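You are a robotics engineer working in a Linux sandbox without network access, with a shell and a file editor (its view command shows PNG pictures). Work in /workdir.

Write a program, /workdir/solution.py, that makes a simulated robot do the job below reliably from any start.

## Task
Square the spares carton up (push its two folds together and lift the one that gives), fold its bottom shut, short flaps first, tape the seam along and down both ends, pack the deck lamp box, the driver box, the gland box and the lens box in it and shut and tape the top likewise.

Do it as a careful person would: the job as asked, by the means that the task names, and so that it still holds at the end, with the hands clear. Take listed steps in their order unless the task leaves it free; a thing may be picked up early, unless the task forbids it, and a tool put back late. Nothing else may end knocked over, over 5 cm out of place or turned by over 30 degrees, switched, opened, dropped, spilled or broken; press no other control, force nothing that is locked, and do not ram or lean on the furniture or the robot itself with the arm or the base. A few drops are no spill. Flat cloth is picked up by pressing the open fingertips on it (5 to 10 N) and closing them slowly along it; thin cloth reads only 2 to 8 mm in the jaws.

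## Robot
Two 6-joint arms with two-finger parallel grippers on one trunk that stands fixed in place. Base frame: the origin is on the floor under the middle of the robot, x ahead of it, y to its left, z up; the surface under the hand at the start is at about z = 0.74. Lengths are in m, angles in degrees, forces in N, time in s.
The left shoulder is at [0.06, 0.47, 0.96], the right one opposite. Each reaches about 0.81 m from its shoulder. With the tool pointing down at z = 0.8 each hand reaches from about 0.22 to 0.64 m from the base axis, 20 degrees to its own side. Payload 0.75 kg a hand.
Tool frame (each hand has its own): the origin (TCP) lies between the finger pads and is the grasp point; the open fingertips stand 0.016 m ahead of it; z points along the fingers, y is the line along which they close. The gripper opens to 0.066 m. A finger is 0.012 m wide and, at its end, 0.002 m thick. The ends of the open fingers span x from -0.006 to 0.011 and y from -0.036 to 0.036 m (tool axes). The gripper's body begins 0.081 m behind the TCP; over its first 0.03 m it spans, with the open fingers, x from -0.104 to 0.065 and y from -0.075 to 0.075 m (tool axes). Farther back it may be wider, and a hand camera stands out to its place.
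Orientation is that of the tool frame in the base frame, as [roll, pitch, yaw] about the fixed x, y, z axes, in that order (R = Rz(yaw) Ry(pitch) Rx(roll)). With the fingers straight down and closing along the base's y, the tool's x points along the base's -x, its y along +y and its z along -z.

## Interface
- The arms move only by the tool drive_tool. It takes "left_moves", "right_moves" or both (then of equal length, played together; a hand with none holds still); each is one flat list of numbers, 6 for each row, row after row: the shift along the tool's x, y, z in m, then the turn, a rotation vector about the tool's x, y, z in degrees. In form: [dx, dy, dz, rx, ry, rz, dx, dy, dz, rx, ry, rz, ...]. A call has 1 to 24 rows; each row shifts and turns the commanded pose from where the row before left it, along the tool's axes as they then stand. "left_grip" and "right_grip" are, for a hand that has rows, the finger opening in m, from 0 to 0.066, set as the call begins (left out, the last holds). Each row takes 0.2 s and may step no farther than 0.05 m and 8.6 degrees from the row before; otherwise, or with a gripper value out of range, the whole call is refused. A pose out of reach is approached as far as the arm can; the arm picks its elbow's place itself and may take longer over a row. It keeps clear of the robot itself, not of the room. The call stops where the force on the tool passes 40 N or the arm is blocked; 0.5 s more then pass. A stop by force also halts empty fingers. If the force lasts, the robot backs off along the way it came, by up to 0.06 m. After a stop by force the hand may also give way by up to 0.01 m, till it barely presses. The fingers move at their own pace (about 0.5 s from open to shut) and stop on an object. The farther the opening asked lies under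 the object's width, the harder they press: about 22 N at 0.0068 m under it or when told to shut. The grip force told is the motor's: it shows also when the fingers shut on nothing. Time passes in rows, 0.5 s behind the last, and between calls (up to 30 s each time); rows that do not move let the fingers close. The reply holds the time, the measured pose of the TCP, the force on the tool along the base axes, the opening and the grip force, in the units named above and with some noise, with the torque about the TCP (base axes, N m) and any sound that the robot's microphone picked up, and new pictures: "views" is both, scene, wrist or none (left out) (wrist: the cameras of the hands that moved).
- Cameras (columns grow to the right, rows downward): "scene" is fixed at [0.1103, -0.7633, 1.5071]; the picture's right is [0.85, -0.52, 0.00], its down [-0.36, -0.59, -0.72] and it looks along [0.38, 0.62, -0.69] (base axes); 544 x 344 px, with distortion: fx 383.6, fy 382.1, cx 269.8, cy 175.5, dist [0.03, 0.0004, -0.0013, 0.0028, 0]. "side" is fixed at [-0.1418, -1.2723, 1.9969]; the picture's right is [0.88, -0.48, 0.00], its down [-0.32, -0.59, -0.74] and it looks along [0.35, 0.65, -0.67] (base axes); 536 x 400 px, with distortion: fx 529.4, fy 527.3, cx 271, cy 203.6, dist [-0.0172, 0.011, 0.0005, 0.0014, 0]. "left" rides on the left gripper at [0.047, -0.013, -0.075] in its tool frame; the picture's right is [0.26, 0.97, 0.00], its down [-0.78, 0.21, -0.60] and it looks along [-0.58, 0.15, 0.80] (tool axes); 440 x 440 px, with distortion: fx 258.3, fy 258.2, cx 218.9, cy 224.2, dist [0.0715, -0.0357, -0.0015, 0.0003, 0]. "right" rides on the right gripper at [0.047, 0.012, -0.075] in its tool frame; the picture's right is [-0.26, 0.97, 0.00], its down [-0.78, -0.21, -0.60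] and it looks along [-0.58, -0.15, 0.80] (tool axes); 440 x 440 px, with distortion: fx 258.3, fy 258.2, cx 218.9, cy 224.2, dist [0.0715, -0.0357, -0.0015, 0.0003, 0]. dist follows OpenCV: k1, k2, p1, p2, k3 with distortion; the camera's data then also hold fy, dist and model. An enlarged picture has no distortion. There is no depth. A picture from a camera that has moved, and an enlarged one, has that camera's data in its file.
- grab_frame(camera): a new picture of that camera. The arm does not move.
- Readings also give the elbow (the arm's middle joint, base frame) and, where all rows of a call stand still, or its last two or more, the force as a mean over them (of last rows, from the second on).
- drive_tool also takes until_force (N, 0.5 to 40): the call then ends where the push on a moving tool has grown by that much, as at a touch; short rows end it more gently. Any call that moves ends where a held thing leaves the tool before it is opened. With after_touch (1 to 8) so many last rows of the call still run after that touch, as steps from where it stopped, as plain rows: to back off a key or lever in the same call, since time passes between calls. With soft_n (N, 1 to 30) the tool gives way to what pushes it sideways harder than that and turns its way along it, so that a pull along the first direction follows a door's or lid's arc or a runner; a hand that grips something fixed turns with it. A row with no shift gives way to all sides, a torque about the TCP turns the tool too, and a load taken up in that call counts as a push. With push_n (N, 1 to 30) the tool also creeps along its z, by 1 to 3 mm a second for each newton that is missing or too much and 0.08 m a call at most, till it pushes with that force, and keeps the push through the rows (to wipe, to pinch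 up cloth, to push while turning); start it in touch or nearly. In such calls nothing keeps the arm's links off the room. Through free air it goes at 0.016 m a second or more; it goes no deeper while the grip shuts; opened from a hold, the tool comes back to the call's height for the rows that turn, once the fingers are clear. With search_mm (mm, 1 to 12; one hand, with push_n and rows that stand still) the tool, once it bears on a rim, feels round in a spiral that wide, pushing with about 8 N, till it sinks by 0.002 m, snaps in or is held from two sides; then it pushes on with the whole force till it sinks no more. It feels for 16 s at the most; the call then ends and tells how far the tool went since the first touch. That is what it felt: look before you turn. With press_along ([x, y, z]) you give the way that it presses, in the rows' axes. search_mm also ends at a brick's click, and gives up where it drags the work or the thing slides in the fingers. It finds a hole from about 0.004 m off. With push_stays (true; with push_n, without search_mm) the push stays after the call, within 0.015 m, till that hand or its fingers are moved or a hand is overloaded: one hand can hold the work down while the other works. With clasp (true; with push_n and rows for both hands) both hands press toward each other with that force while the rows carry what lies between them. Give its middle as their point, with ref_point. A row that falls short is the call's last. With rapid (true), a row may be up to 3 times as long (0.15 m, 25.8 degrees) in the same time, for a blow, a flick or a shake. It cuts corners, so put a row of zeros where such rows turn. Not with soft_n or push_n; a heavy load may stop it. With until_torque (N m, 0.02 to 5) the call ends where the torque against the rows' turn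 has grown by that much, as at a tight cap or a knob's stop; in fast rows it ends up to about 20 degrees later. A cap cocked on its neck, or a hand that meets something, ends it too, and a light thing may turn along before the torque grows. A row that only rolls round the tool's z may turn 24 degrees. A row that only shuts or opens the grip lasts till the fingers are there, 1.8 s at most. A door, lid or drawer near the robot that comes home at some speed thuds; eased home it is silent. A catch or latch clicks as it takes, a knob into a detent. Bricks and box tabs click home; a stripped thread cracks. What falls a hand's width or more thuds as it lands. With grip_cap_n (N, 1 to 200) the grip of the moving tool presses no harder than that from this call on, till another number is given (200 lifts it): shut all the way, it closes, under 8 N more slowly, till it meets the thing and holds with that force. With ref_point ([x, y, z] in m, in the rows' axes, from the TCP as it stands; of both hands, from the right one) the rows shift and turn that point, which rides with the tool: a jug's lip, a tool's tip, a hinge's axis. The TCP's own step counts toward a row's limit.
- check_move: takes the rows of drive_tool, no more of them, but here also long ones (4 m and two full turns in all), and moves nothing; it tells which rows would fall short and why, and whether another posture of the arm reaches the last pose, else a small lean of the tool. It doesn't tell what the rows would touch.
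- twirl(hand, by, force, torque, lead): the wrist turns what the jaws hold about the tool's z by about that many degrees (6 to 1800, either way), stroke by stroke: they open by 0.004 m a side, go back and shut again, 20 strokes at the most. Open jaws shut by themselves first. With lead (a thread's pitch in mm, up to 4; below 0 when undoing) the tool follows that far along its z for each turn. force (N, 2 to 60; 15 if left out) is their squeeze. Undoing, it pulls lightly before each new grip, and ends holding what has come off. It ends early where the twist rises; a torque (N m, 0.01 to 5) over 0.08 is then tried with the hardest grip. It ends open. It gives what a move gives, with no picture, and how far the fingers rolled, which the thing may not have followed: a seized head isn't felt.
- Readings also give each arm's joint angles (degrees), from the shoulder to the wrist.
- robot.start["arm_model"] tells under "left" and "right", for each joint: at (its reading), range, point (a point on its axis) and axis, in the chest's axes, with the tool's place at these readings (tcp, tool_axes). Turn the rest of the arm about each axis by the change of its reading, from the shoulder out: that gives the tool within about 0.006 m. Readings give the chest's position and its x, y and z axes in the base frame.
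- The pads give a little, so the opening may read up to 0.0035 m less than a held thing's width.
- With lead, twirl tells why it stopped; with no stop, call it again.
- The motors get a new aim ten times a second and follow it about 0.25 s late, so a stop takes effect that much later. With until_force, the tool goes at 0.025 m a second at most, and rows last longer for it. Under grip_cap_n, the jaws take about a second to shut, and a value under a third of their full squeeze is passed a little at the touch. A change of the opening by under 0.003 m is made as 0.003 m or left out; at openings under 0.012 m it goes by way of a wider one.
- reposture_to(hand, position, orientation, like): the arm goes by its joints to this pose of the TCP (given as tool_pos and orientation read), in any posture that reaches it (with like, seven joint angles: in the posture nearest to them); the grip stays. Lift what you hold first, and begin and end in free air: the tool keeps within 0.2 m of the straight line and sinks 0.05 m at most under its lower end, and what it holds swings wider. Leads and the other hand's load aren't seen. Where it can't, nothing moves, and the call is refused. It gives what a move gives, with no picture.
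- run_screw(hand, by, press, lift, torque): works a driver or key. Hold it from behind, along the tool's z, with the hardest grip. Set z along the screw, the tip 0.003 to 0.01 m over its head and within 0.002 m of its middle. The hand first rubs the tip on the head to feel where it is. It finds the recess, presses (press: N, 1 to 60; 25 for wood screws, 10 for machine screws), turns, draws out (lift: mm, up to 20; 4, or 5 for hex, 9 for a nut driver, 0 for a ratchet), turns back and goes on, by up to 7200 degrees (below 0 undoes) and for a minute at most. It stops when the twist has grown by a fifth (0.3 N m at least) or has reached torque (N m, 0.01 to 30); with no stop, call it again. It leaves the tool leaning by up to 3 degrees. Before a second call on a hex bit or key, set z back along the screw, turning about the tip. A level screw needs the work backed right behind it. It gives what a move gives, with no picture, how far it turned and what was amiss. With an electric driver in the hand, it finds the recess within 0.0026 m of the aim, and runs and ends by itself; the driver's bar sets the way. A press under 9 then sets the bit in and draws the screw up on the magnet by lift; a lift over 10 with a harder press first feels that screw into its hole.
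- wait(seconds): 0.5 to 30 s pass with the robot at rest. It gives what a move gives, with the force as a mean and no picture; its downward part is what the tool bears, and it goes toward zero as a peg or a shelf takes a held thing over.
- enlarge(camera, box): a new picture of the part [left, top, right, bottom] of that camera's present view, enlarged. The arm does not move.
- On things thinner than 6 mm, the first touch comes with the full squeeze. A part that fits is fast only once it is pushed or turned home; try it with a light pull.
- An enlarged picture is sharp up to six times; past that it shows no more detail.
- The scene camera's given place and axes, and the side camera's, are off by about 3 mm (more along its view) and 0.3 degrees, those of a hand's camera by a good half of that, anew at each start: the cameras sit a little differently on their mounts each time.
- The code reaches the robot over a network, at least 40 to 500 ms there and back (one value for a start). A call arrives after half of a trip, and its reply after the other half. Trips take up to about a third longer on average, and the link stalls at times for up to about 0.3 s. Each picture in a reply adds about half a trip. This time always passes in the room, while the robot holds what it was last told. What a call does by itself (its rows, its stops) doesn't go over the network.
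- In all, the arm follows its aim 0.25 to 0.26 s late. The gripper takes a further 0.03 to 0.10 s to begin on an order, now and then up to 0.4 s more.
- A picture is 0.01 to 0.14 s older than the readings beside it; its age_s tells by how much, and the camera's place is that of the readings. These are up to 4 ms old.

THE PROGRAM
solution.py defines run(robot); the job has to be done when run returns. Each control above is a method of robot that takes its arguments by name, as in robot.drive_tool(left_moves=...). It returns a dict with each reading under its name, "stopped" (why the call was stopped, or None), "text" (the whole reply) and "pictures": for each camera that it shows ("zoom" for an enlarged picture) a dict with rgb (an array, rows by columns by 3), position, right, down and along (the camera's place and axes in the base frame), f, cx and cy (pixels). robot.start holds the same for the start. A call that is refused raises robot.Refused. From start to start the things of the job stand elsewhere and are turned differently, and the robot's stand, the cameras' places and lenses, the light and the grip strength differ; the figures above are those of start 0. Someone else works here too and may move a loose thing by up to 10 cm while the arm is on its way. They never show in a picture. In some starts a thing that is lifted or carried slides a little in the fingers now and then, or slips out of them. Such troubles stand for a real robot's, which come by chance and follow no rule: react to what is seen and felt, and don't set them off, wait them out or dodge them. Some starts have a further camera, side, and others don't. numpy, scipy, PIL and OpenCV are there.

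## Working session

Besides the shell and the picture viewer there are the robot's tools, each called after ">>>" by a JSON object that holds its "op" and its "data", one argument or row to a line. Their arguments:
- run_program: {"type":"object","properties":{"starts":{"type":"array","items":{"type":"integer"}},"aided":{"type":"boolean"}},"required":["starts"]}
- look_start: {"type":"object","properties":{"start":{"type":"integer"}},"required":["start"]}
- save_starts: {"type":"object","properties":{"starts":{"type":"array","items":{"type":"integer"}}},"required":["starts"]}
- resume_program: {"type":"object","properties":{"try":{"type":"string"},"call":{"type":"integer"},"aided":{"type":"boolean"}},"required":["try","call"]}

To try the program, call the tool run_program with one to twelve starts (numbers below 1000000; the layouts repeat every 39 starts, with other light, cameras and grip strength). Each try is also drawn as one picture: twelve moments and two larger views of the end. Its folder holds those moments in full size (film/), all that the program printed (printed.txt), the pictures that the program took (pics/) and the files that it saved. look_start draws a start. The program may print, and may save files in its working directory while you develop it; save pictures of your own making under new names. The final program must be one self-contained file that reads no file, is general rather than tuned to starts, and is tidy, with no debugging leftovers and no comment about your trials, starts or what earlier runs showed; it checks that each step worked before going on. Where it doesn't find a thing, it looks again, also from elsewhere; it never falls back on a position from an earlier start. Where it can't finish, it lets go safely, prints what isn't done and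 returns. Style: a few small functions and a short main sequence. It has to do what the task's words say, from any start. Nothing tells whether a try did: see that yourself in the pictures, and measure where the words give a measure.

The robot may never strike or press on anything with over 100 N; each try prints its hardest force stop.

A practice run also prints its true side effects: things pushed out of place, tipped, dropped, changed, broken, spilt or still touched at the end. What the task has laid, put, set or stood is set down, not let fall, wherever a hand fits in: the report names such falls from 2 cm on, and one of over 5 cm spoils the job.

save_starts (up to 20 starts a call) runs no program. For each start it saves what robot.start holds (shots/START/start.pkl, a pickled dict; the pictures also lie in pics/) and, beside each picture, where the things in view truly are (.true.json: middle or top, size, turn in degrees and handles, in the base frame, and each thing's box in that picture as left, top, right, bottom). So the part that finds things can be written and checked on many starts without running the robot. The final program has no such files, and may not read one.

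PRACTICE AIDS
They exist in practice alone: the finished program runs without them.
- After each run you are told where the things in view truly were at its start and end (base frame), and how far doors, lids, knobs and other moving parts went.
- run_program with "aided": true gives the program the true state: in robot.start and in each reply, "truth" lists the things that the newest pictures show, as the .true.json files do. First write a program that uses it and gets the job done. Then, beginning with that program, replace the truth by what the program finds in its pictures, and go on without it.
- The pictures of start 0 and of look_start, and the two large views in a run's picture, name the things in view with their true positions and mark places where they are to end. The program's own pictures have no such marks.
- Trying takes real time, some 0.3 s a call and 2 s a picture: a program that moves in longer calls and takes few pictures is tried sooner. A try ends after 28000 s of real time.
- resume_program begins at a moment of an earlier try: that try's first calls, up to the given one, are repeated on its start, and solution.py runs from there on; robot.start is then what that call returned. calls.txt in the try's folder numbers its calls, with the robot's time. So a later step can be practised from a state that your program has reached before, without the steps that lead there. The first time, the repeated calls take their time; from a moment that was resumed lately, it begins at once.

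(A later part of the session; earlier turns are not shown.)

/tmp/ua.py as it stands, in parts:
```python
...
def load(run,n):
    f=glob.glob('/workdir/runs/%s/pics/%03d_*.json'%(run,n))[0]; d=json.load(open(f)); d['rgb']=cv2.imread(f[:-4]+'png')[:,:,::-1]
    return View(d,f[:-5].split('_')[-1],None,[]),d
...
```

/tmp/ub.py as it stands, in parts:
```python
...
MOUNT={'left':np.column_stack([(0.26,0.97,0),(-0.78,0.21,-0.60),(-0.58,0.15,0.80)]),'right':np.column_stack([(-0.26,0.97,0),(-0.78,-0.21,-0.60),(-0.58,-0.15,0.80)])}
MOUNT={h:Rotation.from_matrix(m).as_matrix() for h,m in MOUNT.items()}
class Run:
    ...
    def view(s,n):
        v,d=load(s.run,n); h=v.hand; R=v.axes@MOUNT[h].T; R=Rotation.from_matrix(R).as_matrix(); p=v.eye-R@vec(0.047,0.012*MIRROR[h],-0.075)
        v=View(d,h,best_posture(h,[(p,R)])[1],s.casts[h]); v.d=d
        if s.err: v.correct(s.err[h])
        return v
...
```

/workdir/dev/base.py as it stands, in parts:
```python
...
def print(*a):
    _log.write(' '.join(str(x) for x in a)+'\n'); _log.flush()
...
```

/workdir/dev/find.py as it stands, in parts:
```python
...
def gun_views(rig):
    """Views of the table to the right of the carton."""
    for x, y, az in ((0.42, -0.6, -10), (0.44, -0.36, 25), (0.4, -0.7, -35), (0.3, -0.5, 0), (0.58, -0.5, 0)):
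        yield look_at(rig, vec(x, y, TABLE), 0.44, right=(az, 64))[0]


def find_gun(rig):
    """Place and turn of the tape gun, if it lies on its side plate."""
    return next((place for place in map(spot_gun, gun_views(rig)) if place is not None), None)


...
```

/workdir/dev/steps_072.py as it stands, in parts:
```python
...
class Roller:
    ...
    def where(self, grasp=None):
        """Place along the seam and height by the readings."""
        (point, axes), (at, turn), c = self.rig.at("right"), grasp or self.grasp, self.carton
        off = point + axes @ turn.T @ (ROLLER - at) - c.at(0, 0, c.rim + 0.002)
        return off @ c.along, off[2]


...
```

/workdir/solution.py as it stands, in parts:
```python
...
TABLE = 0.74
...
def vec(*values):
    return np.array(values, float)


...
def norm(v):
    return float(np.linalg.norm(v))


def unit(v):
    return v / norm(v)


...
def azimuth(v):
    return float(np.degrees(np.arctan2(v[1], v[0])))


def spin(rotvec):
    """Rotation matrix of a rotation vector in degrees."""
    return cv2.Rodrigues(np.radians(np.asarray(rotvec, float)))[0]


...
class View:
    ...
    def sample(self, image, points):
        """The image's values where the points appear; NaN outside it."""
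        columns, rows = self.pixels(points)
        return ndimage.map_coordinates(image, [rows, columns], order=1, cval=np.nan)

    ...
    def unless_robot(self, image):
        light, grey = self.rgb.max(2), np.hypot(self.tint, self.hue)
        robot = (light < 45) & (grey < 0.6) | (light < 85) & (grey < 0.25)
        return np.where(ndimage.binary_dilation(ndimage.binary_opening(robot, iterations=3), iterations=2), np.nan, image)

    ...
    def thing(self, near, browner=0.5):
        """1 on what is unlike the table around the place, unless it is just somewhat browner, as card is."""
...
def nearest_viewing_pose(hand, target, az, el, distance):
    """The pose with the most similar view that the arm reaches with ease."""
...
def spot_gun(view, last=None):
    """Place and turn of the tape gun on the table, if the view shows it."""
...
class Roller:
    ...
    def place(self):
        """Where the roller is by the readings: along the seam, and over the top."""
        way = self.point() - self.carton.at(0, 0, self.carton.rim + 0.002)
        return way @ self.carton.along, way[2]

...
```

View /workdir/pics/t.png

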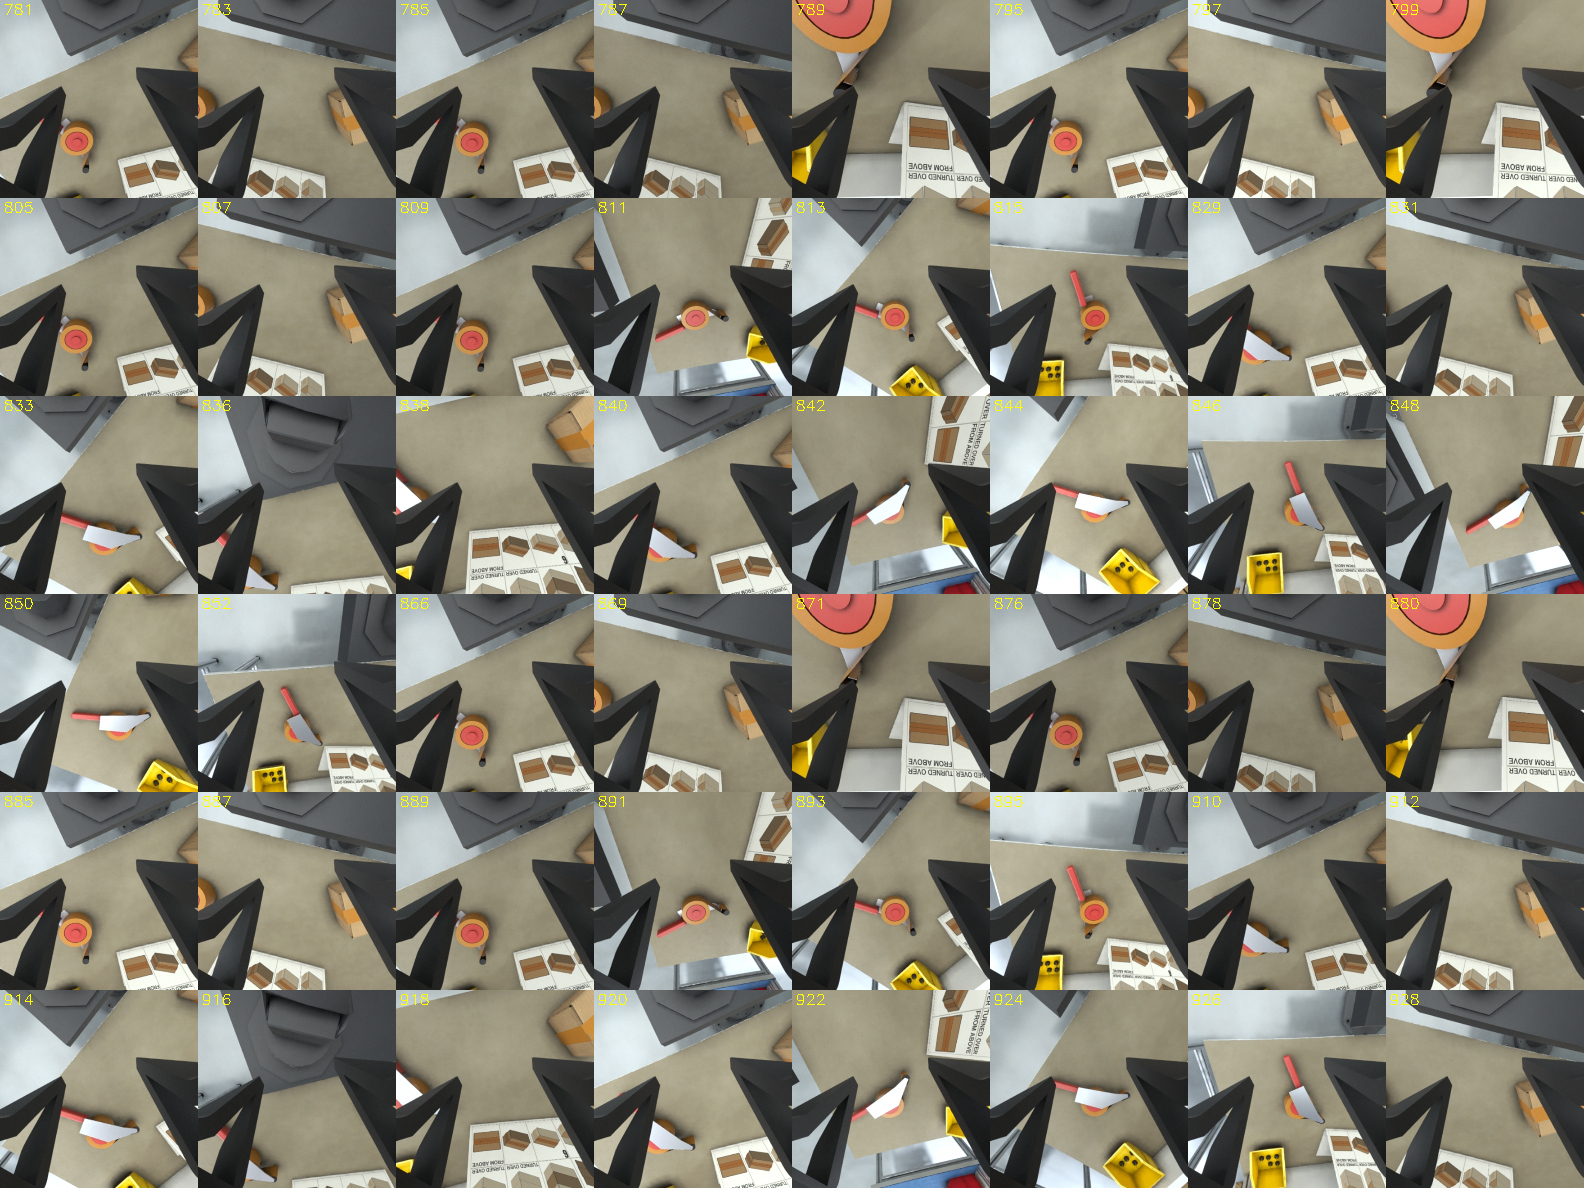

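View /workdir/runs/100_start1097/film.png

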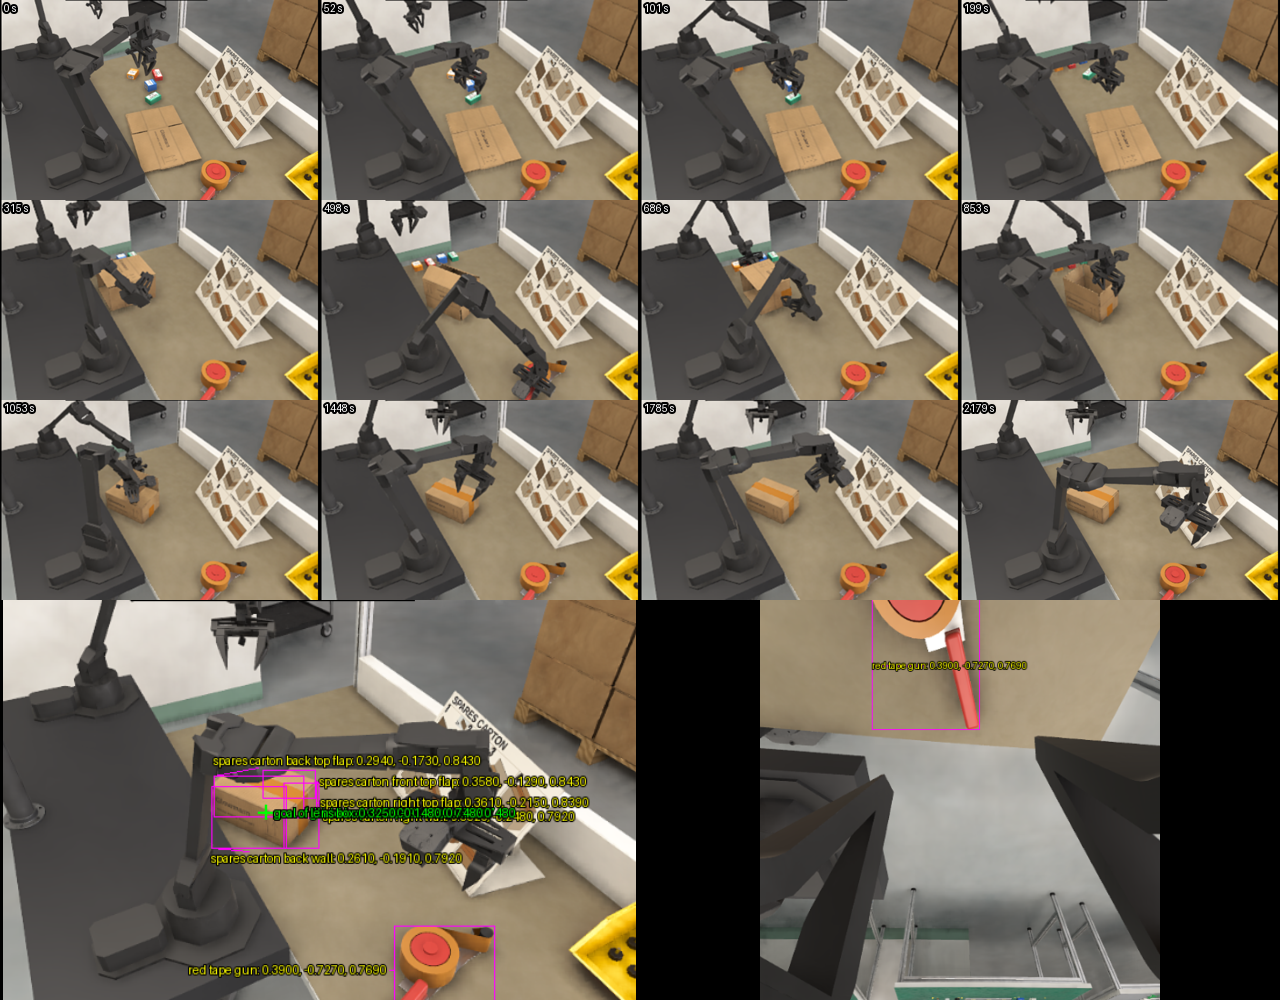

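```bash
cd /workdir; grep -n "def best_fit" -A32 solution.py; grep -n "def fit_quality\|def agreement\|def quality" -A25 solution.py; grep -n "^def patches" -A22 solution.py; grep -n "^def gun_model" -A14 solution.py; cat > /tmp/g1.py <<'E'
exec(open('/tmp/ub.py').read())
r=Run('100_start1097')
print([n for n in r.N if n<781])
bf=best_fit
def best_fit(*a,**k):
    p,q=bf(*a,**k); print('   fit',p,q); return p,q
for n in (781,783,785,787,795,797,813,833):
    print(n,spot_gun(r.view(n)))
E
time python3 /tmp/g1.py
```

```text
813:def best_fit(views, images, model, guesses, spread, spans=SPANS, enough=0.88):
814-    """Values and quality of the best of the fits from several guesses."""
815-    best = (None, -1)
816-    for guess in guesses:
817-        best = max(best, fit([copy.copy(view) for view in views], images, model, guess, spread, spans), key=lambda f: f[1])
818-        if best[1] > enough:
819-            break
820-    return best
821-
822-
823-def glimpses(name, view, last=None):
824-    """Places on the table at which the box's colour shows."""
825-    return patches(view, view.colour(*COLOURS[name]), BOXES[name][2], 0.06, *surroundings(last, (0.15, -0.35), (0.76, 0.42)))
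826-
827-
828-def spot_box(name, view, last=None):
829-    """Place and turn of a box on the table, if the view shows it."""
830-    size, colours = BOXES[name], {other: view.colour(*colour) for other, colour in COLOURS.items()}
831-    others = ndimage.binary_opening(np.argmax([np.full_like(view.tint, 0.5), colours[name], *colours.values()], 0) > 1)
832-
833-    def model(place):
834-        return block(vec(*place[:2], TABLE + size[2] / 2), spin(Z * place[2]), size)
835-
836-    for near in glimpses(name, view, last):
837-        things, scale = view.thing(near), view.lens[0, 0] / norm(view.eye - vec(*near, TABLE)) / 1000
838-        image = np.where(ndimage.binary_dilation(others, iterations=2), 0, things)
839-        seen, places = plan([view], [image], size[2] * 0.7, 0.003, near - 0.07, near + 0.07)
840-        seen[np.linalg.norm(places[..., :2] - near, axis=2) > 0.066] = 0
841-        rough = find_patch(seen, places, size[:2] + 0.008, range(0, 180, 15))
842-        guesses = [rough + (0, 0, turn) for turn in (0, 90, 45)] + [vec(*near, rough[2])]
843-        place, quality = best_fit([view], [image], model, guesses if last is None else [*guesses, last],
844-                                  vec(0.02, 0.02, 30), [int(mm * scale) + 3 for mm in (16, 10, 6, 3, 2)])
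845-        top = face_points(model(place)[-1], 16)
795:def patches(view, image, height, size, low, high):
796-    """Middles of the strongest patches of about that size on a level."""
797-    seen, places = plan([view], [image], height, 0.005, low, high)
798-    seen = ndimage.gaussian_filter(np.nan_to_num(seen), size / 0.015, mode="constant")
799-    peaks = (seen == ndimage.maximum_filter(seen, 15)) & (seen > 0.015)
800-    return places[peaks][np.argsort(-seen[peaks])[:3], :2]
801-
802-
803-def surroundings(last, low, high):
804-    """Where to search: around the place where a thing was last seen, if there is one."""
805-    return (low, high) if last is None else (last[:2] - 0.15, last[:2] + 0.15)
806-
807-
808-def face_points(face, count):
809-    one, other = np.meshgrid(*[np.linspace(0.03, 0.97, count)] * 2)
810-    return face[0] + one.reshape(-1, 1) * (face[1] - face[0]) + other.reshape(-1, 1) * (face[3] - face[0])
811-
812-
813-def best_fit(views, images, model, guesses, spread, spans=SPANS, enough=0.88):
814-    """Values and quality of the best of the fits from several guesses."""
815-    best = (None, -1)
816-    for guess in guesses:
817-        best = max(best, fit([copy.copy(view) for view in views], images, model, guess, spread, spans), key=lambda f: f[1])
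781:def gun_model(middle, axes):
782-    roll = drum(middle + axes @ vec(0.034, 0.0095, 0), axes, 0.053, 0.05)
783-    handle = block(middle + axes @ vec(-0.089, -0.018, 0), axes, (0.129, 0.022, 0.034))
784-    tape = panel(middle + axes @ vec(0.074, 0.044, -0.024), axes @ vec(0.072, -0.082, 0), axes @ vec(0, 0, 0.048))
785-    return np.concatenate([roll, handle, [tape]])
786-
787-
788-# ----------------------------------------------------------------- finding
789-
790-RED, ORANGE, BLUE, GREEN = (1.15, 1.0, 0.18), (1.5, -0.45, 0.45), (-1.05, 0, 0.25), (-0.5, -1.05, 0.2)
791-TAPE, ROLL = (1.5, -0.45, 0.35), (1.5, -0.2, 0.45)
792-COLOURS = {"lens box": RED, "deck lamp box": BLUE, "gland box": ORANGE, "driver box": GREEN}
793-
794-
795-def patches(view, image, height, size, low, high):
cal [  0.375  -0.321 -11.994] 11 [ 1.495  0.277  0.177 -3.065 -4.402  2.8   -0.004 -0.003 -0.     0.     0.001  0.001] [-0.4    0.171 -0.148 -0.745 -0.154 -3.273  0.003  0.002  0.    -0.001 -0.002  0.001]
[4, 7, 9, 12, 15, 17, 20, 24, 26, 29, 32, 34, 36, 40, 43, 45, 75, 77, 112, 114, 116, 144, 146, 166, 169, 171, 181, 183, 187, 188, 210, 211, 228, 229, 248, 249, 263, 264, 273, 274, 287, 288, 312, 313, 341, 343, 345, 347, 349, 351, 366, 371, 373, 386, 388, 421, 423, 426, 439, 442, 444, 447, 448, 450, 451, 464, 465, 478, 479, 487, 488, 491, 494, 506, 507, 510, 513, 527, 528, 531, 539, 540, 543, 545, 557, 565, 566, 569, 582, 583, 586, 589, 601, 602, 605, 608, 621, 622, 625, 633, 634, 649, 650, 675, 676, 705, 706, 708, 710, 712, 714, 725, 730, 732, 747, 749]
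   fit [  0.464  -0.713 154.172] 0.6063026284308421
   fit [   0.684   -0.527 -140.411] 0.3343385126266742
   fit [  0.662  -0.795 -35.001] 0.1807873233244367
781 None
   fit [   0.461   -0.685 -168.613] 0.7304083001230511
783 [   0.461   -0.685 -168.613]
   fit [  0.463  -0.712 154.195] 0.6226980517466884
   fit [   0.687   -0.543 -135.962] 0.3976629666152115
   fit [  0.664  -0.794 -34.34 ] 0.2437106576218707
785 None
   fit [   0.459   -0.683 -163.545] 0.9342886677360313
787 [   0.459   -0.683 -163.545]
   fit [  0.464  -0.713 154.139] 0.6090354831267357
   fit [   0.685   -0.543 -136.242] 0.3935303802393303
   fit [  0.663  -0.799 -36.088] 0.24110926888388465
795 None
   fit [   0.459   -0.683 -163.188] 0.9341106186516369
797 [   0.459   -0.683 -163.188]
   fit [ 0.399 -0.727 18.218] 0.8149780095793802
813 [ 0.399 -0.727 18.218]
   fit [   0.76    -0.855 -169.814] 0.5838091937458239
   fit [   0.356   -0.718 -188.299] 0.15073818495747238
   fit [ 0.416 -0.761 -4.262] 0.3897197925328026
833 None
real	0m27.522s
user	0m26.356s
sys	0m1.164s
```

```bash
cd /workdir; grep -n "def sample" -A14 solution.py; grep -n "def thing" -A16 solution.py;  grep -n "def unless_robot" -A6 solution.py; grep -n "^def fit" -A42 solution.py; ls /tmp/cal_100* ; cat > /tmp/g2.py <<'E'
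exec(open('/tmp/ub.py').read())
T=((0.42, -0.6, -10), (0.44, -0.36, 25), (0.4, -0.7, -35), (0.3, -0.5, 0), (0.58, -0.5, 0))
P=[nearest_viewing_pose('right',vec(x,y,TABLE),az,64,0.44) for x,y,az in T]
E_=[p+R@vec(0.047,0.012,-0.075) for p,R in P]
for st in sys.argv[1:]:
    r=Run('100_start'+st); cnt=0
    for n in r.N:
        f=glob.glob('/workdir/runs/%s/pics/%03d_*.json'%(r.run,n))[0]
        if 'right' not in f.split('/')[-1]: continue
        d=json.load(open(f)); k=[i for i,e in enumerate(E_) if norm(e-d['position'])<0.02]
        if not k: continue
        cnt+=1
        if cnt>7: break
        v=r.view(n); p=spot_gun(v); s=''
        if p is not None:
            im=v.thing(p[:2],0.3)
            sh=[np.isfinite(v.sample(im,vec(*p[:2],TABLE+0.04)+np.linspace(a,b,12)@spin(Z*p[2]).T)).mean() for a,b in (((-0.15,-0.018,0),(-0.03,-0.018,0)),((-0.02,0.01,0),(0.085,0.01,0)))]
            s='handle %.2f roll %.2f'%tuple(sh)
        print(st,n,k,p,s,flush=True)
E
(OMP_NUM_THREADS=1 python3 /tmp/g2.py 1097 1092 1093 1094 1095 1096 > /tmp/g2a.txt 2>&1 &  OMP_NUM_THREADS=1 python3 /tmp/g2.py 1098 1099 1100 1101 1102 1103 > /tmp/g2b.txt 2>&1; wait); grep -v ^cal /tmp/g2a.txt /tmp/g2b.txt -h
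```

```text
462:    def sample(self, image, points):
463-        """The image's values where the points appear; NaN outside it."""
464-        columns, rows = self.pixels(points)
465-        return ndimage.map_coordinates(image, [rows, columns], order=1, cval=np.nan)
466-
467-    def covered(self, corners):
468-        """The pixels that a convex thing covers."""
469-        hull = cv2.convexHull(np.column_stack(self.pixels(corners.reshape(-1, 3))).astype(np.int32))
470-        return cv2.fillConvexPoly(np.zeros(self.rgb.shape[:2], np.uint8), hull, 1) > 0
471-
472-    def hide(self, pixels):
473-        self.rgb[pixels], self.tint[pixels], self.hue[pixels] = 2, 0, 0
474-
475-    def card(self):
476-        """1 on card or tape, 0 on other things, NaN on the dark robot."""
489:    def thing(self, near, browner=0.5):
490-        """1 on what is unlike the table around the place, unless it is just somewhat browner, as card is."""
491-        ring = vec(*near[:2], TABLE) + [radius * heading(az) for radius in (0.07, 0.1, 0.13) for az in range(0, 360, 10)]
492-        layers = (self.tint, self.hue, np.log(self.rgb.max(2)))
493-        table = np.array([self.sample(layer, ring) for layer in layers]).T
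494-        table = table[(np.abs(table[:, :2] - (0.3, -0.1)) < 0.17).all(1)]
495-        if len(table) < 6:
496-            return np.zeros_like(self.tint)
497-        tint, hue, light = (layer - level for layer, level in zip(layers, np.median(table, 0)))
498-        unlike = np.max([tint / browner, -tint / 0.16, np.abs(hue) / 0.22, light / 0.35], 0)
499-        return self.unless_robot(np.clip(2 * unlike - 1.5, 0, 1))
500-
501-
502-def panel(corner, one, other):
503-    return np.array([corner, corner + one, corner + one + other, corner + other])
504-
505-
479:    def unless_robot(self, image):
480-        light, grey = self.rgb.max(2), np.hypot(self.tint, self.hue)
481-        robot = (light < 45) & (grey < 0.6) | (light < 85) & (grey < 0.25)
482-        return np.where(ndimage.binary_dilation(ndimage.binary_opening(robot, iterations=3), iterations=2), np.nan, image)
483-
484-    def colour(self, tint, hue, least):
485-        """1 where the picture has more than the least share of this colour."""
560:def fit(views, images, model, guess, spread, spans=SPANS):
561-    """Model values, refined with the cameras, whose outline fits the images; and the share of it that does."""
562-    count, doubts = len(guess), np.concatenate([spread] + [view.doubt for view in views])
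563-    x = np.concatenate([np.zeros(count)] + [view.off / view.doubt for view in views])
564-    for span in spans:
565-        panels = model(guess + x[:count] * spread)
566-        matches = [match_outline(view, image, panels, span) for view, image in zip(views, images)]
567-
568-        def misfit(x):
569-            points, parts = edge_points(model(guess + x[:count] * spread))[0], [x]
570-            for view, off, (index, normals, weight, _, _) in zip(views, (x * doubts)[count:].reshape(-1, 6), matches):
571-                eye, axes = view.camera(off)
572-                local = (points[index] - eye) @ axes
573-                error = view.lens[0, 0] * (local * normals).sum(1) / np.linalg.norm(local, axis=1)
574-                parts.append(0.8 * weight * error / (1 + (4 * error / span) ** 2) ** 0.25)
575-            return np.concatenate(parts)
576-
577-        x = least_squares(misfit, x, method="lm", max_nfev=5 * (len(x) + 1), diff_step=None).x
578-        for view, off in zip(views, (x * doubts)[count:].reshape(-1, 6)):
579-            view.off = off
580-    good, in_sight = np.sum([match[3:] for match in matches], 0)
581-    return guess + x[:count] * spread, good / (in_sight + 0.2)
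582-
583-
584-# ------------------------------------------------------------------ survey
585-
586-FLAP = 0.076
587-ERROR_SIZES = vec(0.9, 0.6, 0.6, 2.7, 2.7, 2.7, 0.005, 0.005, 0.003, 0.0018, 0.0018, 0.0018)
588-
589-
590-def flat_model(place):
591-    """The flat carton; its place is that of the middle of its lower long wall."""
592-    middle, f, u = vec(*place[:2], TABLE), heading(place[2]), heading(place[2] + 90)
593-    return np.array([panel(middle - half * f + start * u + low * Z, 2 * half * f, length * u + rise * Z)
594-                     for half, start, low, length, rise in (
595-                         (0.127, -0.108, 0.002, 0.216, 0), (0.123, -0.036, 0.0105, 0.142, -0.005),
596-                         (0.127, -0.258, 0.011, 0.216, 0.002), (0.123, -0.256, 0.006, 0.142, -0.005),
597-                         (0.05, -0.261, 0.007, 0.372, -0.003))])
598-
599-
600-def flat_middle(place):
601-    return vec(*place[:2], TABLE) - 0.075 * heading(place[2] + 90)
602-
/tmp/cal_100_start1097.pkl
1097 345 [0] None 
1097 347 [1] None 
1097 349 [2] [ 0.404 -0.719 20.591] handle 0.83 roll 1.00
1097 421 [0] [ 0.398 -0.713  6.13 ] handle 0.08 roll 1.00
1097 423 [0] None 
1097 439 [0] None 
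1097 442 [1] None 
1092 288 [0] [ 0.459 -0.639 19.41 ] handle 1.00 roll 1.00
1092 375 [0] [ 0.455 -0.642 18.737] handle 0.92 roll 1.00
1092 591 [0] [ 0.455 -0.642 18.759] handle 0.92 roll 1.00
1092 617 [0] None 
1092 619 [1] None 
1092 622 [2] None 
1092 624 [3] None 
1093 149 [0] [ 0.377 -0.668 16.913] handle 0.58 roll 1.00
1093 303 [0] [ 0.376 -0.667 16.109] handle 0.33 roll 1.00
1093 305 [1] None 
1093 307 [2] [ 0.378 -0.667 16.192] handle 0.83 roll 1.00
1093 378 [0] [ 0.373 -0.672 15.106] handle 0.33 roll 1.00
1093 586 [0] [ 0.373 -0.672 14.875] handle 0.33 roll 1.00
1093 657 [0] [ 0.374 -0.675 14.138] handle 0.25 roll 1.00
1094 308 [0] [ 0.457 -0.685 13.759] handle 0.67 roll 1.00
1094 379 [0] [ 0.454 -0.687 12.663] handle 0.67 roll 1.00
1094 582 [0] [ 0.454 -0.687 12.636] handle 0.67 roll 1.00
1094 653 [0] [ 0.451 -0.69  12.022] handle 0.58 roll 1.00
1095 238 [0] [ 0.456 -0.513  7.242] handle 1.00 roll 1.00
1095 310 [0] [ 0.456 -0.513  6.652] handle 1.00 roll 1.00
1095 520 [0] [ 0.456 -0.516  6.007] handle 1.00 roll 1.00
1095 586 [0] [ 0.461 -0.512  5.446] handle 1.00 roll 1.00
Traceback (most recent call last):
  File "/tmp/g2.py", line 6, in <module>
    r=Run('100_start'+st); cnt=0
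  File "<string>", line 11, in __init__
  File "<string>", line 102, in arm_errors
  File "<string>", line 95, in misfit
  File "<string>", line 34, in correct
  File "<string>", line 247, in corrected
  File "<string>", line 124, in forward
  File "<string>", line 114, in chain
TypeError: 'NoneType' object is not subscriptable
1098 269 [0] [ 0.404 -0.586 10.479] handle 1.00 roll 1.00
1098 282 [0] [ 0.408 -0.581  8.102] handle 1.00 roll 1.00
1098 351 [0] [ 0.399 -0.583  6.609] handle 1.00 roll 1.00
1098 558 [0] [ 0.399 -0.583  6.521] handle 1.00 roll 1.00
1098 624 [0] [ 0.395 -0.584  4.947] handle 1.00 roll 1.00
1099 339 [0] [ 0.517 -0.661  0.508] handle 1.00 roll 1.00
1099 424 [0] [ 0.512 -0.661  0.033] handle 1.00 roll 1.00
1099 632 [0] [ 0.511 -0.664 -0.549] handle 1.00 roll 1.00
1099 706 [0] [ 0.507 -0.663 -0.978] handle 1.00 roll 1.00
1100 261 [0] [ 0.403 -0.575 30.28 ] handle 1.00 roll 1.00
1100 282 [0] None 
1100 284 [1] None 
1100 286 [2] None 
1100 289 [3] None 
1100 291 [4] None 
1100 293 [0] None 
1101 247 [0] [  0.513  -0.665 -12.866] handle 1.00 roll 1.00
1101 325 [0] [  0.519  -0.67  -13.728] handle 1.00 roll 1.00
1101 545 [0] [  0.519  -0.671 -13.866] handle 1.00 roll 1.00
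1101 619 [0] [  0.518  -0.674 -13.703] handle 1.00 roll 1.00
1102 262 [0] [ 0.397 -0.588  9.388] handle 1.00 roll 1.00
1102 276 [0] [  0.202  -0.779 -90.443] handle 1.00 roll 0.75
1102 278 [0] [  0.202  -0.78  -90.474] handle 1.00 roll 0.75
1102 296 [0] [ 0.397 -0.591  9.297] handle 1.00 roll 1.00
1102 305 [0] [ 0.396 -0.59   9.23 ] handle 1.00 roll 1.00
1102 381 [0] [ 0.396 -0.592  9.198] handle 1.00 roll 1.00
1102 589 [0] [ 0.396 -0.592  9.148] handle 1.00 roll 1.00
1103 258 [0] [ 0.52  -0.501 25.337] handle 1.00 roll 1.00
1103 335 [0] [ 0.519 -0.504 24.204] handle 1.00 roll 1.00
1103 542 [0] [ 0.52  -0.506 23.854] handle 1.00 roll 1.00
1103 614 [0] [ 0.518 -0.507 23.193] handle 1.00 roll 1.00
```

```bash
cd /workdir; ls shots | wc -l; ls shots/5 shots/5/pics 2>/dev/null| head -20; f=$(ls shots/5/pics/*scene*.true.json shots/5/*scene*.true.json 2>/dev/null | head -1); python3 - "$f" <<'E'
import json,sys
d=json.load(open(sys.argv[1])); 
for t in (d if isinstance(d,list) else d.get('things',d)):
    if 'gun' in str(t): print(t)
E
grep -n "def nearest_viewing_pose" -A16 solution.py; grep -n "def viewing_pose" -A12 solution.py; cat dev/mkf.sh; grep -n "def find_gun" dev/*.py | grep -v _0 | grep -v _1; cat runs/100_start1098/printed.txt runs/100_start1102/printed.txt
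```

```text
39
shots/5:
pics
start.pkl

shots/5/pics:
000_left.json
000_left.png
000_left.true.json
000_right.json
000_right.png
000_right.true.json
000_scene.json
000_scene.png
000_scene.true.json
000_side.json
000_side.png
000_side.true.json
{'name': 'red tape gun', 'centre': [0.401, -0.718, 0.769], 'size': [0.307, 0.125, 0.058], 'yaw': 22.0, 'tilt': 0, 'foot_top_z': [0.74, 0.798], 'handles': [[0.321, -0.769, 0.769]], 'box': [283, 81, 343, 100]}
639:def nearest_viewing_pose(hand, target, az, el, distance):
640-    """The pose with the most similar view that the arm reaches with ease."""
641-    def reached(change):
642-        pose = viewing_pose(hand, target, az + change[0], el + change[1], 0, distance + change[2] / 400)
643-        return pose if stretch(hand, pose) < REACH - 0.015 and best_posture(hand, [pose])[0] > 5 else None
644-
645-    changes = sorted(itertools.product(range(-60, 61, 10), range(-24, 13, 6), range(-16, 81, 16)), key=norm)
646-    for pose in filter(None, map(reached, changes)):
647-        return pose
648-    raise Failed(f"a place is out of the {hand} camera's sight")
649-
650-
651-def viewpoints(hand, target, count):
652-    """Poses in free air that see the target with the wrist in the most different postures."""
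653-    options = []
654-    for turn, el, roll, distance in itertools.product((-50, -25, 0, 25, 50), (42, 58, 75), range(-135, 225, 45),
655-                                                      (0.36, 0.44, 0.52)):
632:def viewing_pose(hand, target, az, el, roll, distance):
633-    """Tool pose from which the hand's camera sees the target, above the fingers, from that direction."""
634-    sight = vec(-0.7, -0.15 * MIRROR[hand], 0.7)
635-    axes = aim(az, el, roll) @ spin(unit(np.cross(sight, Z)) * np.degrees(np.arccos(unit(sight)[2])))
636-    return target - axes @ (unit(sight) * distance + vec(0.047, 0.012 * MIRROR[hand], -0.075)), axes
637-
638-
639-def nearest_viewing_pose(hand, target, az, el, distance):
640-    """The pose with the most similar view that the arm reaches with ease."""
641-    def reached(change):
642-        pose = viewing_pose(hand, target, az + change[0], el + change[1], 0, distance + change[2] / 400)
643-        return pose if stretch(hand, pose) < REACH - 0.015 and best_posture(hand, [pose])[0] > 5 else None
644-
#!/bin/bash
cd /workdir; cat dev/head.py dev/core.py dev/sight.py dev/survey.py dev/things.py dev/find.py dev/steps.py dev/job.py dev/main.py | grep -v "# DEV" > solution.py; python3 -m py_compile solution.py; wc -l solution.py
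dev/find.py:149:def find_gun(rig):
Broke off: the fingers missed the driver box.
Done: squaring the carton up.
Done: shutting its bottom.
Broke off: a move was cut short (stopped in row 1 (right hand): the force on the tool passed its limit at 40 N (the readings are from after the stop); the commanded pose is now the measured one).
Done: taping its bottom.
Done: packing the boxes.
Done: shutting its top.
Done: taping its top.
Done: squaring the carton up.
Done: shutting its bottom.
Broke off: a move was cut short (stopped (right hand): the held thing left the tool; the commanded pose is now the measured one).
Done: taping its bottom.
Done: packing the boxes.
Done: shutting its top.
Done: taping its top.
```

```bash
cd /workdir; cat > /tmp/g3.py <<'E'
exec(open('/tmp/ub.py').read())
r=Run('100_start1097')
def share(v,p):
    pts=vec(*p[:2],TABLE+0.04)+np.linspace((-0.15,-0.018,0),(-0.03,-0.018,0),12)@spin(Z*p[2]).T
    return np.isfinite(v.sample(v.unless_robot(v.tint),pts)).mean()
for n in (783,787,797,813): 
    v=r.view(n); p=spot_gun(v); print(n,p,share(v,p))
vs=[r.view(n) for n in (829,831,833,836,838)]
m=np.isnan(vs[0].unless_robot(vs[0].tint))&np.isnan(vs[2].unless_robot(vs[2].tint))&np.isnan(vs[4].unless_robot(vs[4].tint))
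G=[]
for s in sorted(glob.glob('/workdir/shots/*'),key=lambda s:int(s.split('/')[-1])):
    for f in glob.glob(s+'/pics/*.true.json'):
        d=json.load(open(f)); t=[t for t in (d if isinstance(d,list) else d.get('things',d)) if 'gun' in t['name']]
        if t: G.append((s.split('/')[-1],vec(*t[0]['centre'][:2],t[0]['yaw']))); break
def sh(v,p):
    pts=vec(*p[:2],TABLE+0.04)+np.linspace((-0.15,-0.018,0),(-0.03,-0.018,0),12)@spin(Z*p[2]).T
    return np.isfinite(v.sample(np.where(m,np.nan,0.),pts)).mean()
for s,p in G: print(s,p,[round(sh(v,p),2) for v in vs],[round(sh(v,p+(-0.02,-0.03,0)),2) for v in vs])
for t in ((0.36,-0.74,-45),(0.38,-0.74,-50),(0.36,-0.76,-60),(0.4,-0.7,-35),(0.42,-0.66,-30)):
    p,R=nearest_viewing_pose('right',vec(*t[:2],TABLE),t[2],64,0.44); print(t,p,azimuth(R@unit(vec(-0.7,-0.15,0.7))))
    v=copy.copy(vs[0]); 
E
python3 /tmp/g3.py; sed -n 425,462p solution.py
```

```text
783 [   0.461   -0.685 -168.613] 0.0
787 [   0.459   -0.683 -163.545] 0.0
797 [   0.459   -0.683 -163.188] 0.0
813 [ 0.399 -0.727 18.218] 0.6666666666666666
5 [ 0.401 -0.718 22.   ] [np.float64(0.08), np.float64(0.0), np.float64(0.83), np.float64(0.0), np.float64(0.08)] [np.float64(0.0), np.float64(0.0), np.float64(0.58), np.float64(0.0), np.float64(0.0)]
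11 [ 0.525 -0.493 26.   ] [np.float64(1.0), np.float64(0.0), np.float64(0.58), np.float64(1.0), np.float64(1.0)] [np.float64(1.0), np.float64(0.08), np.float64(0.92), np.float64(1.0), np.float64(1.0)]
14 [ 0.52  -0.571 31.   ] [np.float64(1.0), np.float64(0.25), np.float64(1.0), np.float64(1.0), np.float64(0.42)] [np.float64(1.0), np.float64(0.17), np.float64(1.0), np.float64(1.0), np.float64(0.42)]
17 [ 0.438 -0.633 10.   ] [np.float64(1.0), np.float64(0.83), np.float64(1.0), np.float64(0.75), np.float64(1.0)] [np.float64(0.58), np.float64(0.0), np.float64(1.0), np.float64(0.33), np.float64(0.92)]
19 [ 0.4   -0.579 20.   ] [np.float64(1.0), np.float64(1.0), np.float64(1.0), np.float64(0.92), np.float64(1.0)] [np.float64(0.75), np.float64(0.83), np.float64(1.0), np.float64(0.5), np.float64(1.0)]
31 [ 0.399 -0.606  1.   ] [np.float64(1.0), np.float64(1.0), np.float64(1.0), np.float64(1.0), np.float64(1.0)] [np.float64(1.0), np.float64(1.0), np.float64(1.0), np.float64(0.5), np.float64(1.0)]
37 [ 0.394 -0.582 14.   ] [np.float64(1.0), np.float64(1.0), np.float64(1.0), np.float64(1.0), np.float64(1.0)] [np.float64(0.83), np.float64(1.0), np.float64(1.0), np.float64(0.5), np.float64(1.0)]
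38 [ 0.354 -0.686 10.   ] [np.float64(0.25), np.float64(0.0), np.float64(0.67), np.float64(0.0), np.float64(0.25)] [np.float64(0.42), np.float64(0.0), np.float64(0.33), np.float64(0.0), np.float64(0.0)]
(0.36, -0.74, -45) [ 0.24  -0.616  1.049] -45.0
(0.38, -0.74, -50) [ 0.271 -0.606  1.049] -49.99999999999999
(0.36, -0.76, -60) [ 0.276 -0.61   1.049] -59.999999999999986
(0.4, -0.7, -35) [ 0.26  -0.599  1.049] -35.00000000000001
(0.42, -0.66, -30) [ 0.272 -0.572  1.049] -29.999999999999993
    The colours are balanced by the cast that the grey fingers had in this and in all earlier pictures."""

    def __init__(self, picture, hand, q, casts):
        self.eye = vec(*picture["position"])
        self.axes = np.column_stack([picture[key] for key in ("right", "down", "along")])
        self.lens = np.array([[picture["f"], 0, picture["cx"]],
                              [0, picture.get("fy", picture["f"]), picture["cy"]], [0, 0, 1]])
        self.dist = vec(*picture.get("dist", [0] * 5))
        self.hand, self.q, self.read = hand, q, (self.eye, self.axes)
        self.doubt, self.off = np.repeat((0.4, 0.003), 3), np.zeros(6)
        self.rgb = cv2.GaussianBlur(picture["rgb"].astype(np.float32), (0, 0), 0.8) + 2
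        fingers = np.any([self.covered(self.eye + np.multiply(corners, (MIRROR[hand], 1, 1)) @ self.axes.T)
                          for corners in FINGERS], 0)
        casts.append(np.median(np.log(self.rgb[fingers] / self.rgb[fingers, 1:2]), 0))
        self.rgb *= np.exp(FINGER_COLOUR - np.median(casts, 0))
        red, green, blue = np.log(self.rgb).transpose(2, 0, 1)
        self.tint, self.hue = red - blue, red - 2 * green + blue
        self.hide(fingers)

    def correct(self, errors):
        eye, self.axes = corrected(self.hand, self.q, errors, self.read)
        self.eye, self.off = eye + self.axes @ errors[9:], np.zeros(6)

    def camera(self, off=None):
        off = self.off if off is None else off
        return self.eye + off[3:], spin(off[:3]) @ self.axes

    def pixels(self, points):
        eye, axes = self.camera()
        local = (points - eye) @ axes
        x, y = np.moveaxis(local[..., :2] / np.maximum(local[..., 2:], 1e-3), -1, 0)
        k1, k2, p1, p2, _ = self.dist
        r2 = np.minimum(x * x + y * y, 1.8)
        gain = 1 + k1 * r2 + k2 * r2 * r2
        return (self.lens[0, 2] + self.lens[0, 0] * (x * gain + 2 * p1 * x * y + p2 * (r2 + 2 * x * x)),
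                self.lens[1, 2] + self.lens[1, 1] * (y * gain + 2 * p2 * x * y + p1 * (r2 + 2 * y * y)))

    def sample(self, image, points):
```

```bash
cd /workdir; cat > /tmp/g4.py <<'E'
exec(open('/tmp/ub.py').read())
r=Run('100_start1097')
vs=[r.view(n) for n in (829,831,833,836,838)]
m=np.isnan(vs[0].unless_robot(vs[0].tint))&np.isnan(vs[2].unless_robot(vs[2].tint))&np.isnan(vs[4].unless_robot(vs[4].tint))
img=np.where(m,np.nan,0.)
def mk(t):
    p,R=nearest_viewing_pose('right',vec(*t[:2],TABLE),t[2],64,0.44)
    v=copy.copy(vs[0]); v.eye=p+R@vec(0.047,0.012,-0.075); v.axes=R@MOUNT['right']; v.off=np.zeros(6); return v
def sh(v,p):
    a=[np.isfinite(v.sample(img,vec(*p[:2],TABLE+0.04)+np.linspace(a,b,12)@spin(Z*p[2]).T)).mean() for a,b in (((-0.15,-0.018,0),(-0.03,-0.018,0)),((-0.02,0.01,0),(0.085,0.01,0)),((0.034,-0.04,0),(0.034,0.06,0)))]
    return a[0]*(min(a[1:])>0.8)
G=[vec(x,y,a) for x in np.arange(0.33,0.57,0.03) for y in np.arange(-0.77,-0.45,0.03) for a in (-20,0,20,40)]
T=[(0.42,-0.6,-10),(0.44,-0.36,25),(0.4,-0.7,-35),(0.3,-0.5,0),(0.58,-0.5,0),(0.36,-0.76,-60),(0.36,-0.74,-45),(0.34,-0.78,-50),(0.38,-0.76,-60),(0.38,-0.72,-60),(0.4,-0.72,-50),(0.42,-0.66,-30),(0.4,-0.66,-50)]
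S=np.array([[sh(v,p) for p in G] for v in map(mk,T)])
for t,s in zip(T,S): print(t,(s>0.2).mean().round(2),(s>0.6).mean().round(2),'with 0:',(np.maximum(s,S[0])>0.6).mean().round(2),'with old:',(np.maximum(s,S[:5].max(0))>0.2).mean().round(3),(np.maximum(s,S[:5].max(0))>0.6).mean().round(3))
E
python3 /tmp/g4.py; grep -n "gun_views" solution.py; sed -n 970,990p solution.py; sed -n 1,200p runs/100_start1098/calls.txt >/dev/null; awk '$1>265 && $1<300' runs/100_start1098/calls.txt | tr '\n' ';'; python3 /tmp/ua.py 100_start1098 "[n for n in N if 260<n<300]" 5 0.7
```

```text
(0.42, -0.6, -10) 0.8 0.66 with 0: 0.66 with old: 0.991 0.929
(0.44, -0.36, 25) 0.08 0.07 with 0: 0.68 with old: 0.991 0.929
(0.4, -0.7, -35) 0.58 0.52 with 0: 0.87 with old: 0.991 0.929
(0.3, -0.5, 0) 0.64 0.56 with 0: 0.71 with old: 0.991 0.929
(0.58, -0.5, 0) 0.48 0.39 with 0: 0.72 with old: 0.991 0.929
(0.36, -0.76, -60) 0.47 0.46 with 0: 0.95 with old: 1.0 1.0
(0.36, -0.74, -45) 0.42 0.41 with 0: 0.95 with old: 1.0 0.994
(0.34, -0.78, -50) 0.29 0.29 with 0: 0.88 with old: 1.0 0.997
(0.38, -0.76, -60) 0.54 0.49 with 0: 0.93 with old: 1.0 0.972
(0.38, -0.72, -60) 0.57 0.52 with 0: 0.95 with old: 1.0 0.972
(0.4, -0.72, -50) 0.58 0.51 with 0: 0.91 with old: 1.0 0.943
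(0.42, -0.66, -30) 0.67 0.57 with 0: 0.79 with old: 0.991 0.929
(0.4, -0.66, -50) 0.71 0.6 with 0: 0.87 with old: 0.997 0.935
928:def gun_views(rig):
936:    return next((place for place in map(spot_gun, gun_views(rig)) if place is not None), None)
971:    for view in gun_views(rig):
def find_handle(rig):
    for view in gun_views(rig):
        for near in patches(view, view.colour(*RED), 0.04, 0.06, (0.15, -0.95), (0.8, 0)):
            target = vec(*near, TABLE + 0.04)
            out = azimuth(target - SHOULDER["right"])
            with suppress(Failed):
                views = [look_at(rig, target, 0.46, right=(out + turn, el))[0] for turn, el in ((-50, 55), (0, 82), (50, 55))]
                if handle := spot_handle(views, near):
                    return handle
    raise Failed("the tape gun wasn't found")


def see_held_gun(rig, carton):
    """The right tool's pose on the gun that it holds, as the left camera shows it."""
    def grasp(values):
        return GUN_GRASP[0] + values[:3], aim(0, 95 + values[3], 180)

    def model(values):
        (point, axes), (at, turn) = rig.at("right"), grasp(values)
        return gun_model(point - axes @ turn.T @ at, axes @ turn.T)

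266 444.2 s drive_tool;267 445.0 s drive_tool;268 447.4 s drive_tool;269 452.8 s drive_tool;270 456.0 s drive_tool;271 456.7 s drive_tool;272 456.8 s grab_frame;273 457.6 s drive_tool;274 457.7 s grab_frame;275 458.7 s drive_tool;276 459.8 s drive_tool;277 461.8 s drive_tool;278 463.0 s drive_tool;279 465.6 s drive_tool;280 467.2 s drive_tool;281 470.0 s drive_tool;282 472.3 s drive_tool;283 477.8 s drive_tool;284 483.1 s drive_tool;285 483.9 s drive_tool;286 484.7 s drive_tool;287 485.5 s drive_tool;288 486.3 s drive_tool;289 491.7 s drive_tool;290 492.9 s drive_tool;291 498.2 s drive_tool;292 501.1 s drive_tool;293 502.6 s reposture_to;294 503.9 s reposture_to;295 505.9 s reposture_to;296 507.5 s drive_tool;297 511.3 s drive_tool;298 512.1 s drive_tool;299 513.7 s drive_tool;[266, 267, 269, 271, 282, 284, 298]
```

View /workdir/pics/t.png

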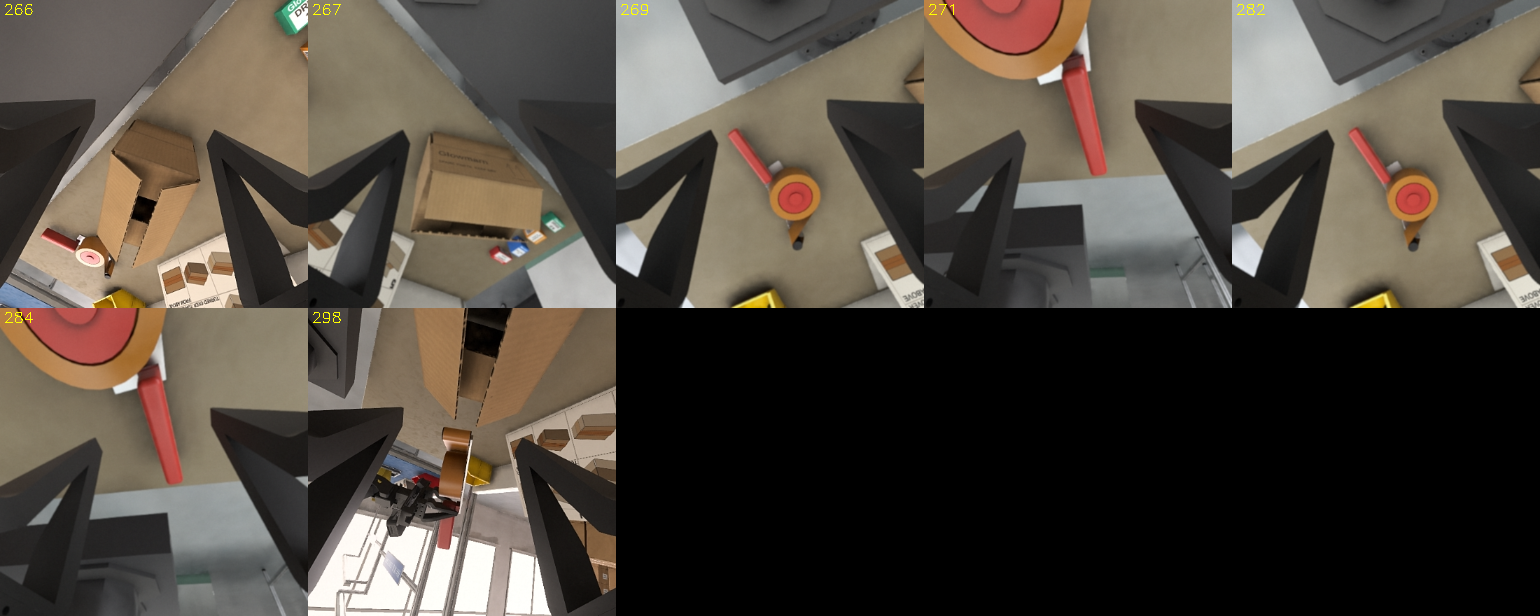

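```bash
cd /workdir; python3 - <<'E'
p='/workdir/dev/find.py'; s=open(p).read()
old='''    for x, y, az in ((0.42, -0.6, -10), (0.44, -0.36, 25), (0.4, -0.7, -35), (0.3, -0.5, 0), (0.58, -0.5, 0)):
'''
new='''    for x, y, az in ((0.42, -0.6, -10), (0.4, -0.7, -35), (0.44, -0.36, 25), (0.36, -0.76, -60), (0.3, -0.5, 0),
                     (0.58, -0.5, 0)):
'''
assert old in s; s=s.replace(old,new)
old='''    """Place and turn of the tape gun, if it lies on its side plate."""
    return next((place for place in map(spot_gun, gun_views(rig)) if place is not None), None)
'''
new='''    """Place and turn of the tape gun, if it lies on its side plate. Only a view that shows its handle counts."""
    for view in gun_views(rig):
        if (place := spot_gun(view)) is not None:
            handle = vec(*place[:2], TABLE + 0.04) + np.linspace((-0.15, -0.018, 0), (-0.03, -0.018, 0), 12) @ spin(Z * place[2]).T
            if np.isfinite(view.sample(view.unless_robot(view.tint), handle)).mean() > 0.2:
                return place
    return None
'''
assert old in s; s=s.replace(old,new); open(p,'w').write(s)
E
cat > /tmp/g5.py <<'E'
exec(open('/tmp/ub.py').read())
r=Run('100_start1097')
for ns in ((781,783,813),(785,787,811),(795,797,893),(421,423,891),(345,347,349),(815,),(829,831,833,836,838)):
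    gun_views=lambda rig:(r.view(n) for n in ns)
    print(ns,find_gun(None))
E
python3 /tmp/g5.py; dev/mkf.sh; diff solution.py dev/final_100.py; awk 'length>130' solution.py | wc -l; awk '{ if (length>m) m=length } END {print m}' dev/final_100.py;  awk '{ if (length>m) m=length } END {print m}' solution.py
```

```text
(781, 783, 813) [ 0.399 -0.727 18.218]
(785, 787, 811) [ 0.4   -0.729 18.318]
(795, 797, 893) [ 0.396 -0.727 20.834]
(421, 423, 891) [ 0.397 -0.73  21.029]
(345, 347, 349) [ 0.404 -0.719 20.591]
(815,) [ 0.397 -0.728 17.853]
(829, 831, 833, 836, 838) None
1859 solution.py
930,931c930
<     for x, y, az in ((0.42, -0.6, -10), (0.4, -0.7, -35), (0.44, -0.36, 25), (0.36, -0.76, -60), (0.3, -0.5, 0),
<                      (0.58, -0.5, 0)):
---
>     for x, y, az in ((0.42, -0.6, -10), (0.44, -0.36, 25), (0.4, -0.7, -35), (0.3, -0.5, 0), (0.58, -0.5, 0)):
936,942c935,936
<     """Place and turn of the tape gun, if it lies on its side plate. Only a view that shows its handle counts."""
<     for view in gun_views(rig):
<         if (place := spot_gun(view)) is not None:
<             handle = vec(*place[:2], TABLE + 0.04) + np.linspace((-0.15, -0.018, 0), (-0.03, -0.018, 0), 12) @ spin(Z * place[2]).T
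<             if np.isfinite(view.sample(view.unless_robot(view.tint), handle)).mean() > 0.2:
<                 return place
<     return None
---
>     """Place and turn of the tape gun, if it lies on its side plate."""
>     return next((place for place in map(spot_gun, gun_views(rig)) if place is not None), None)
1
127
131
```

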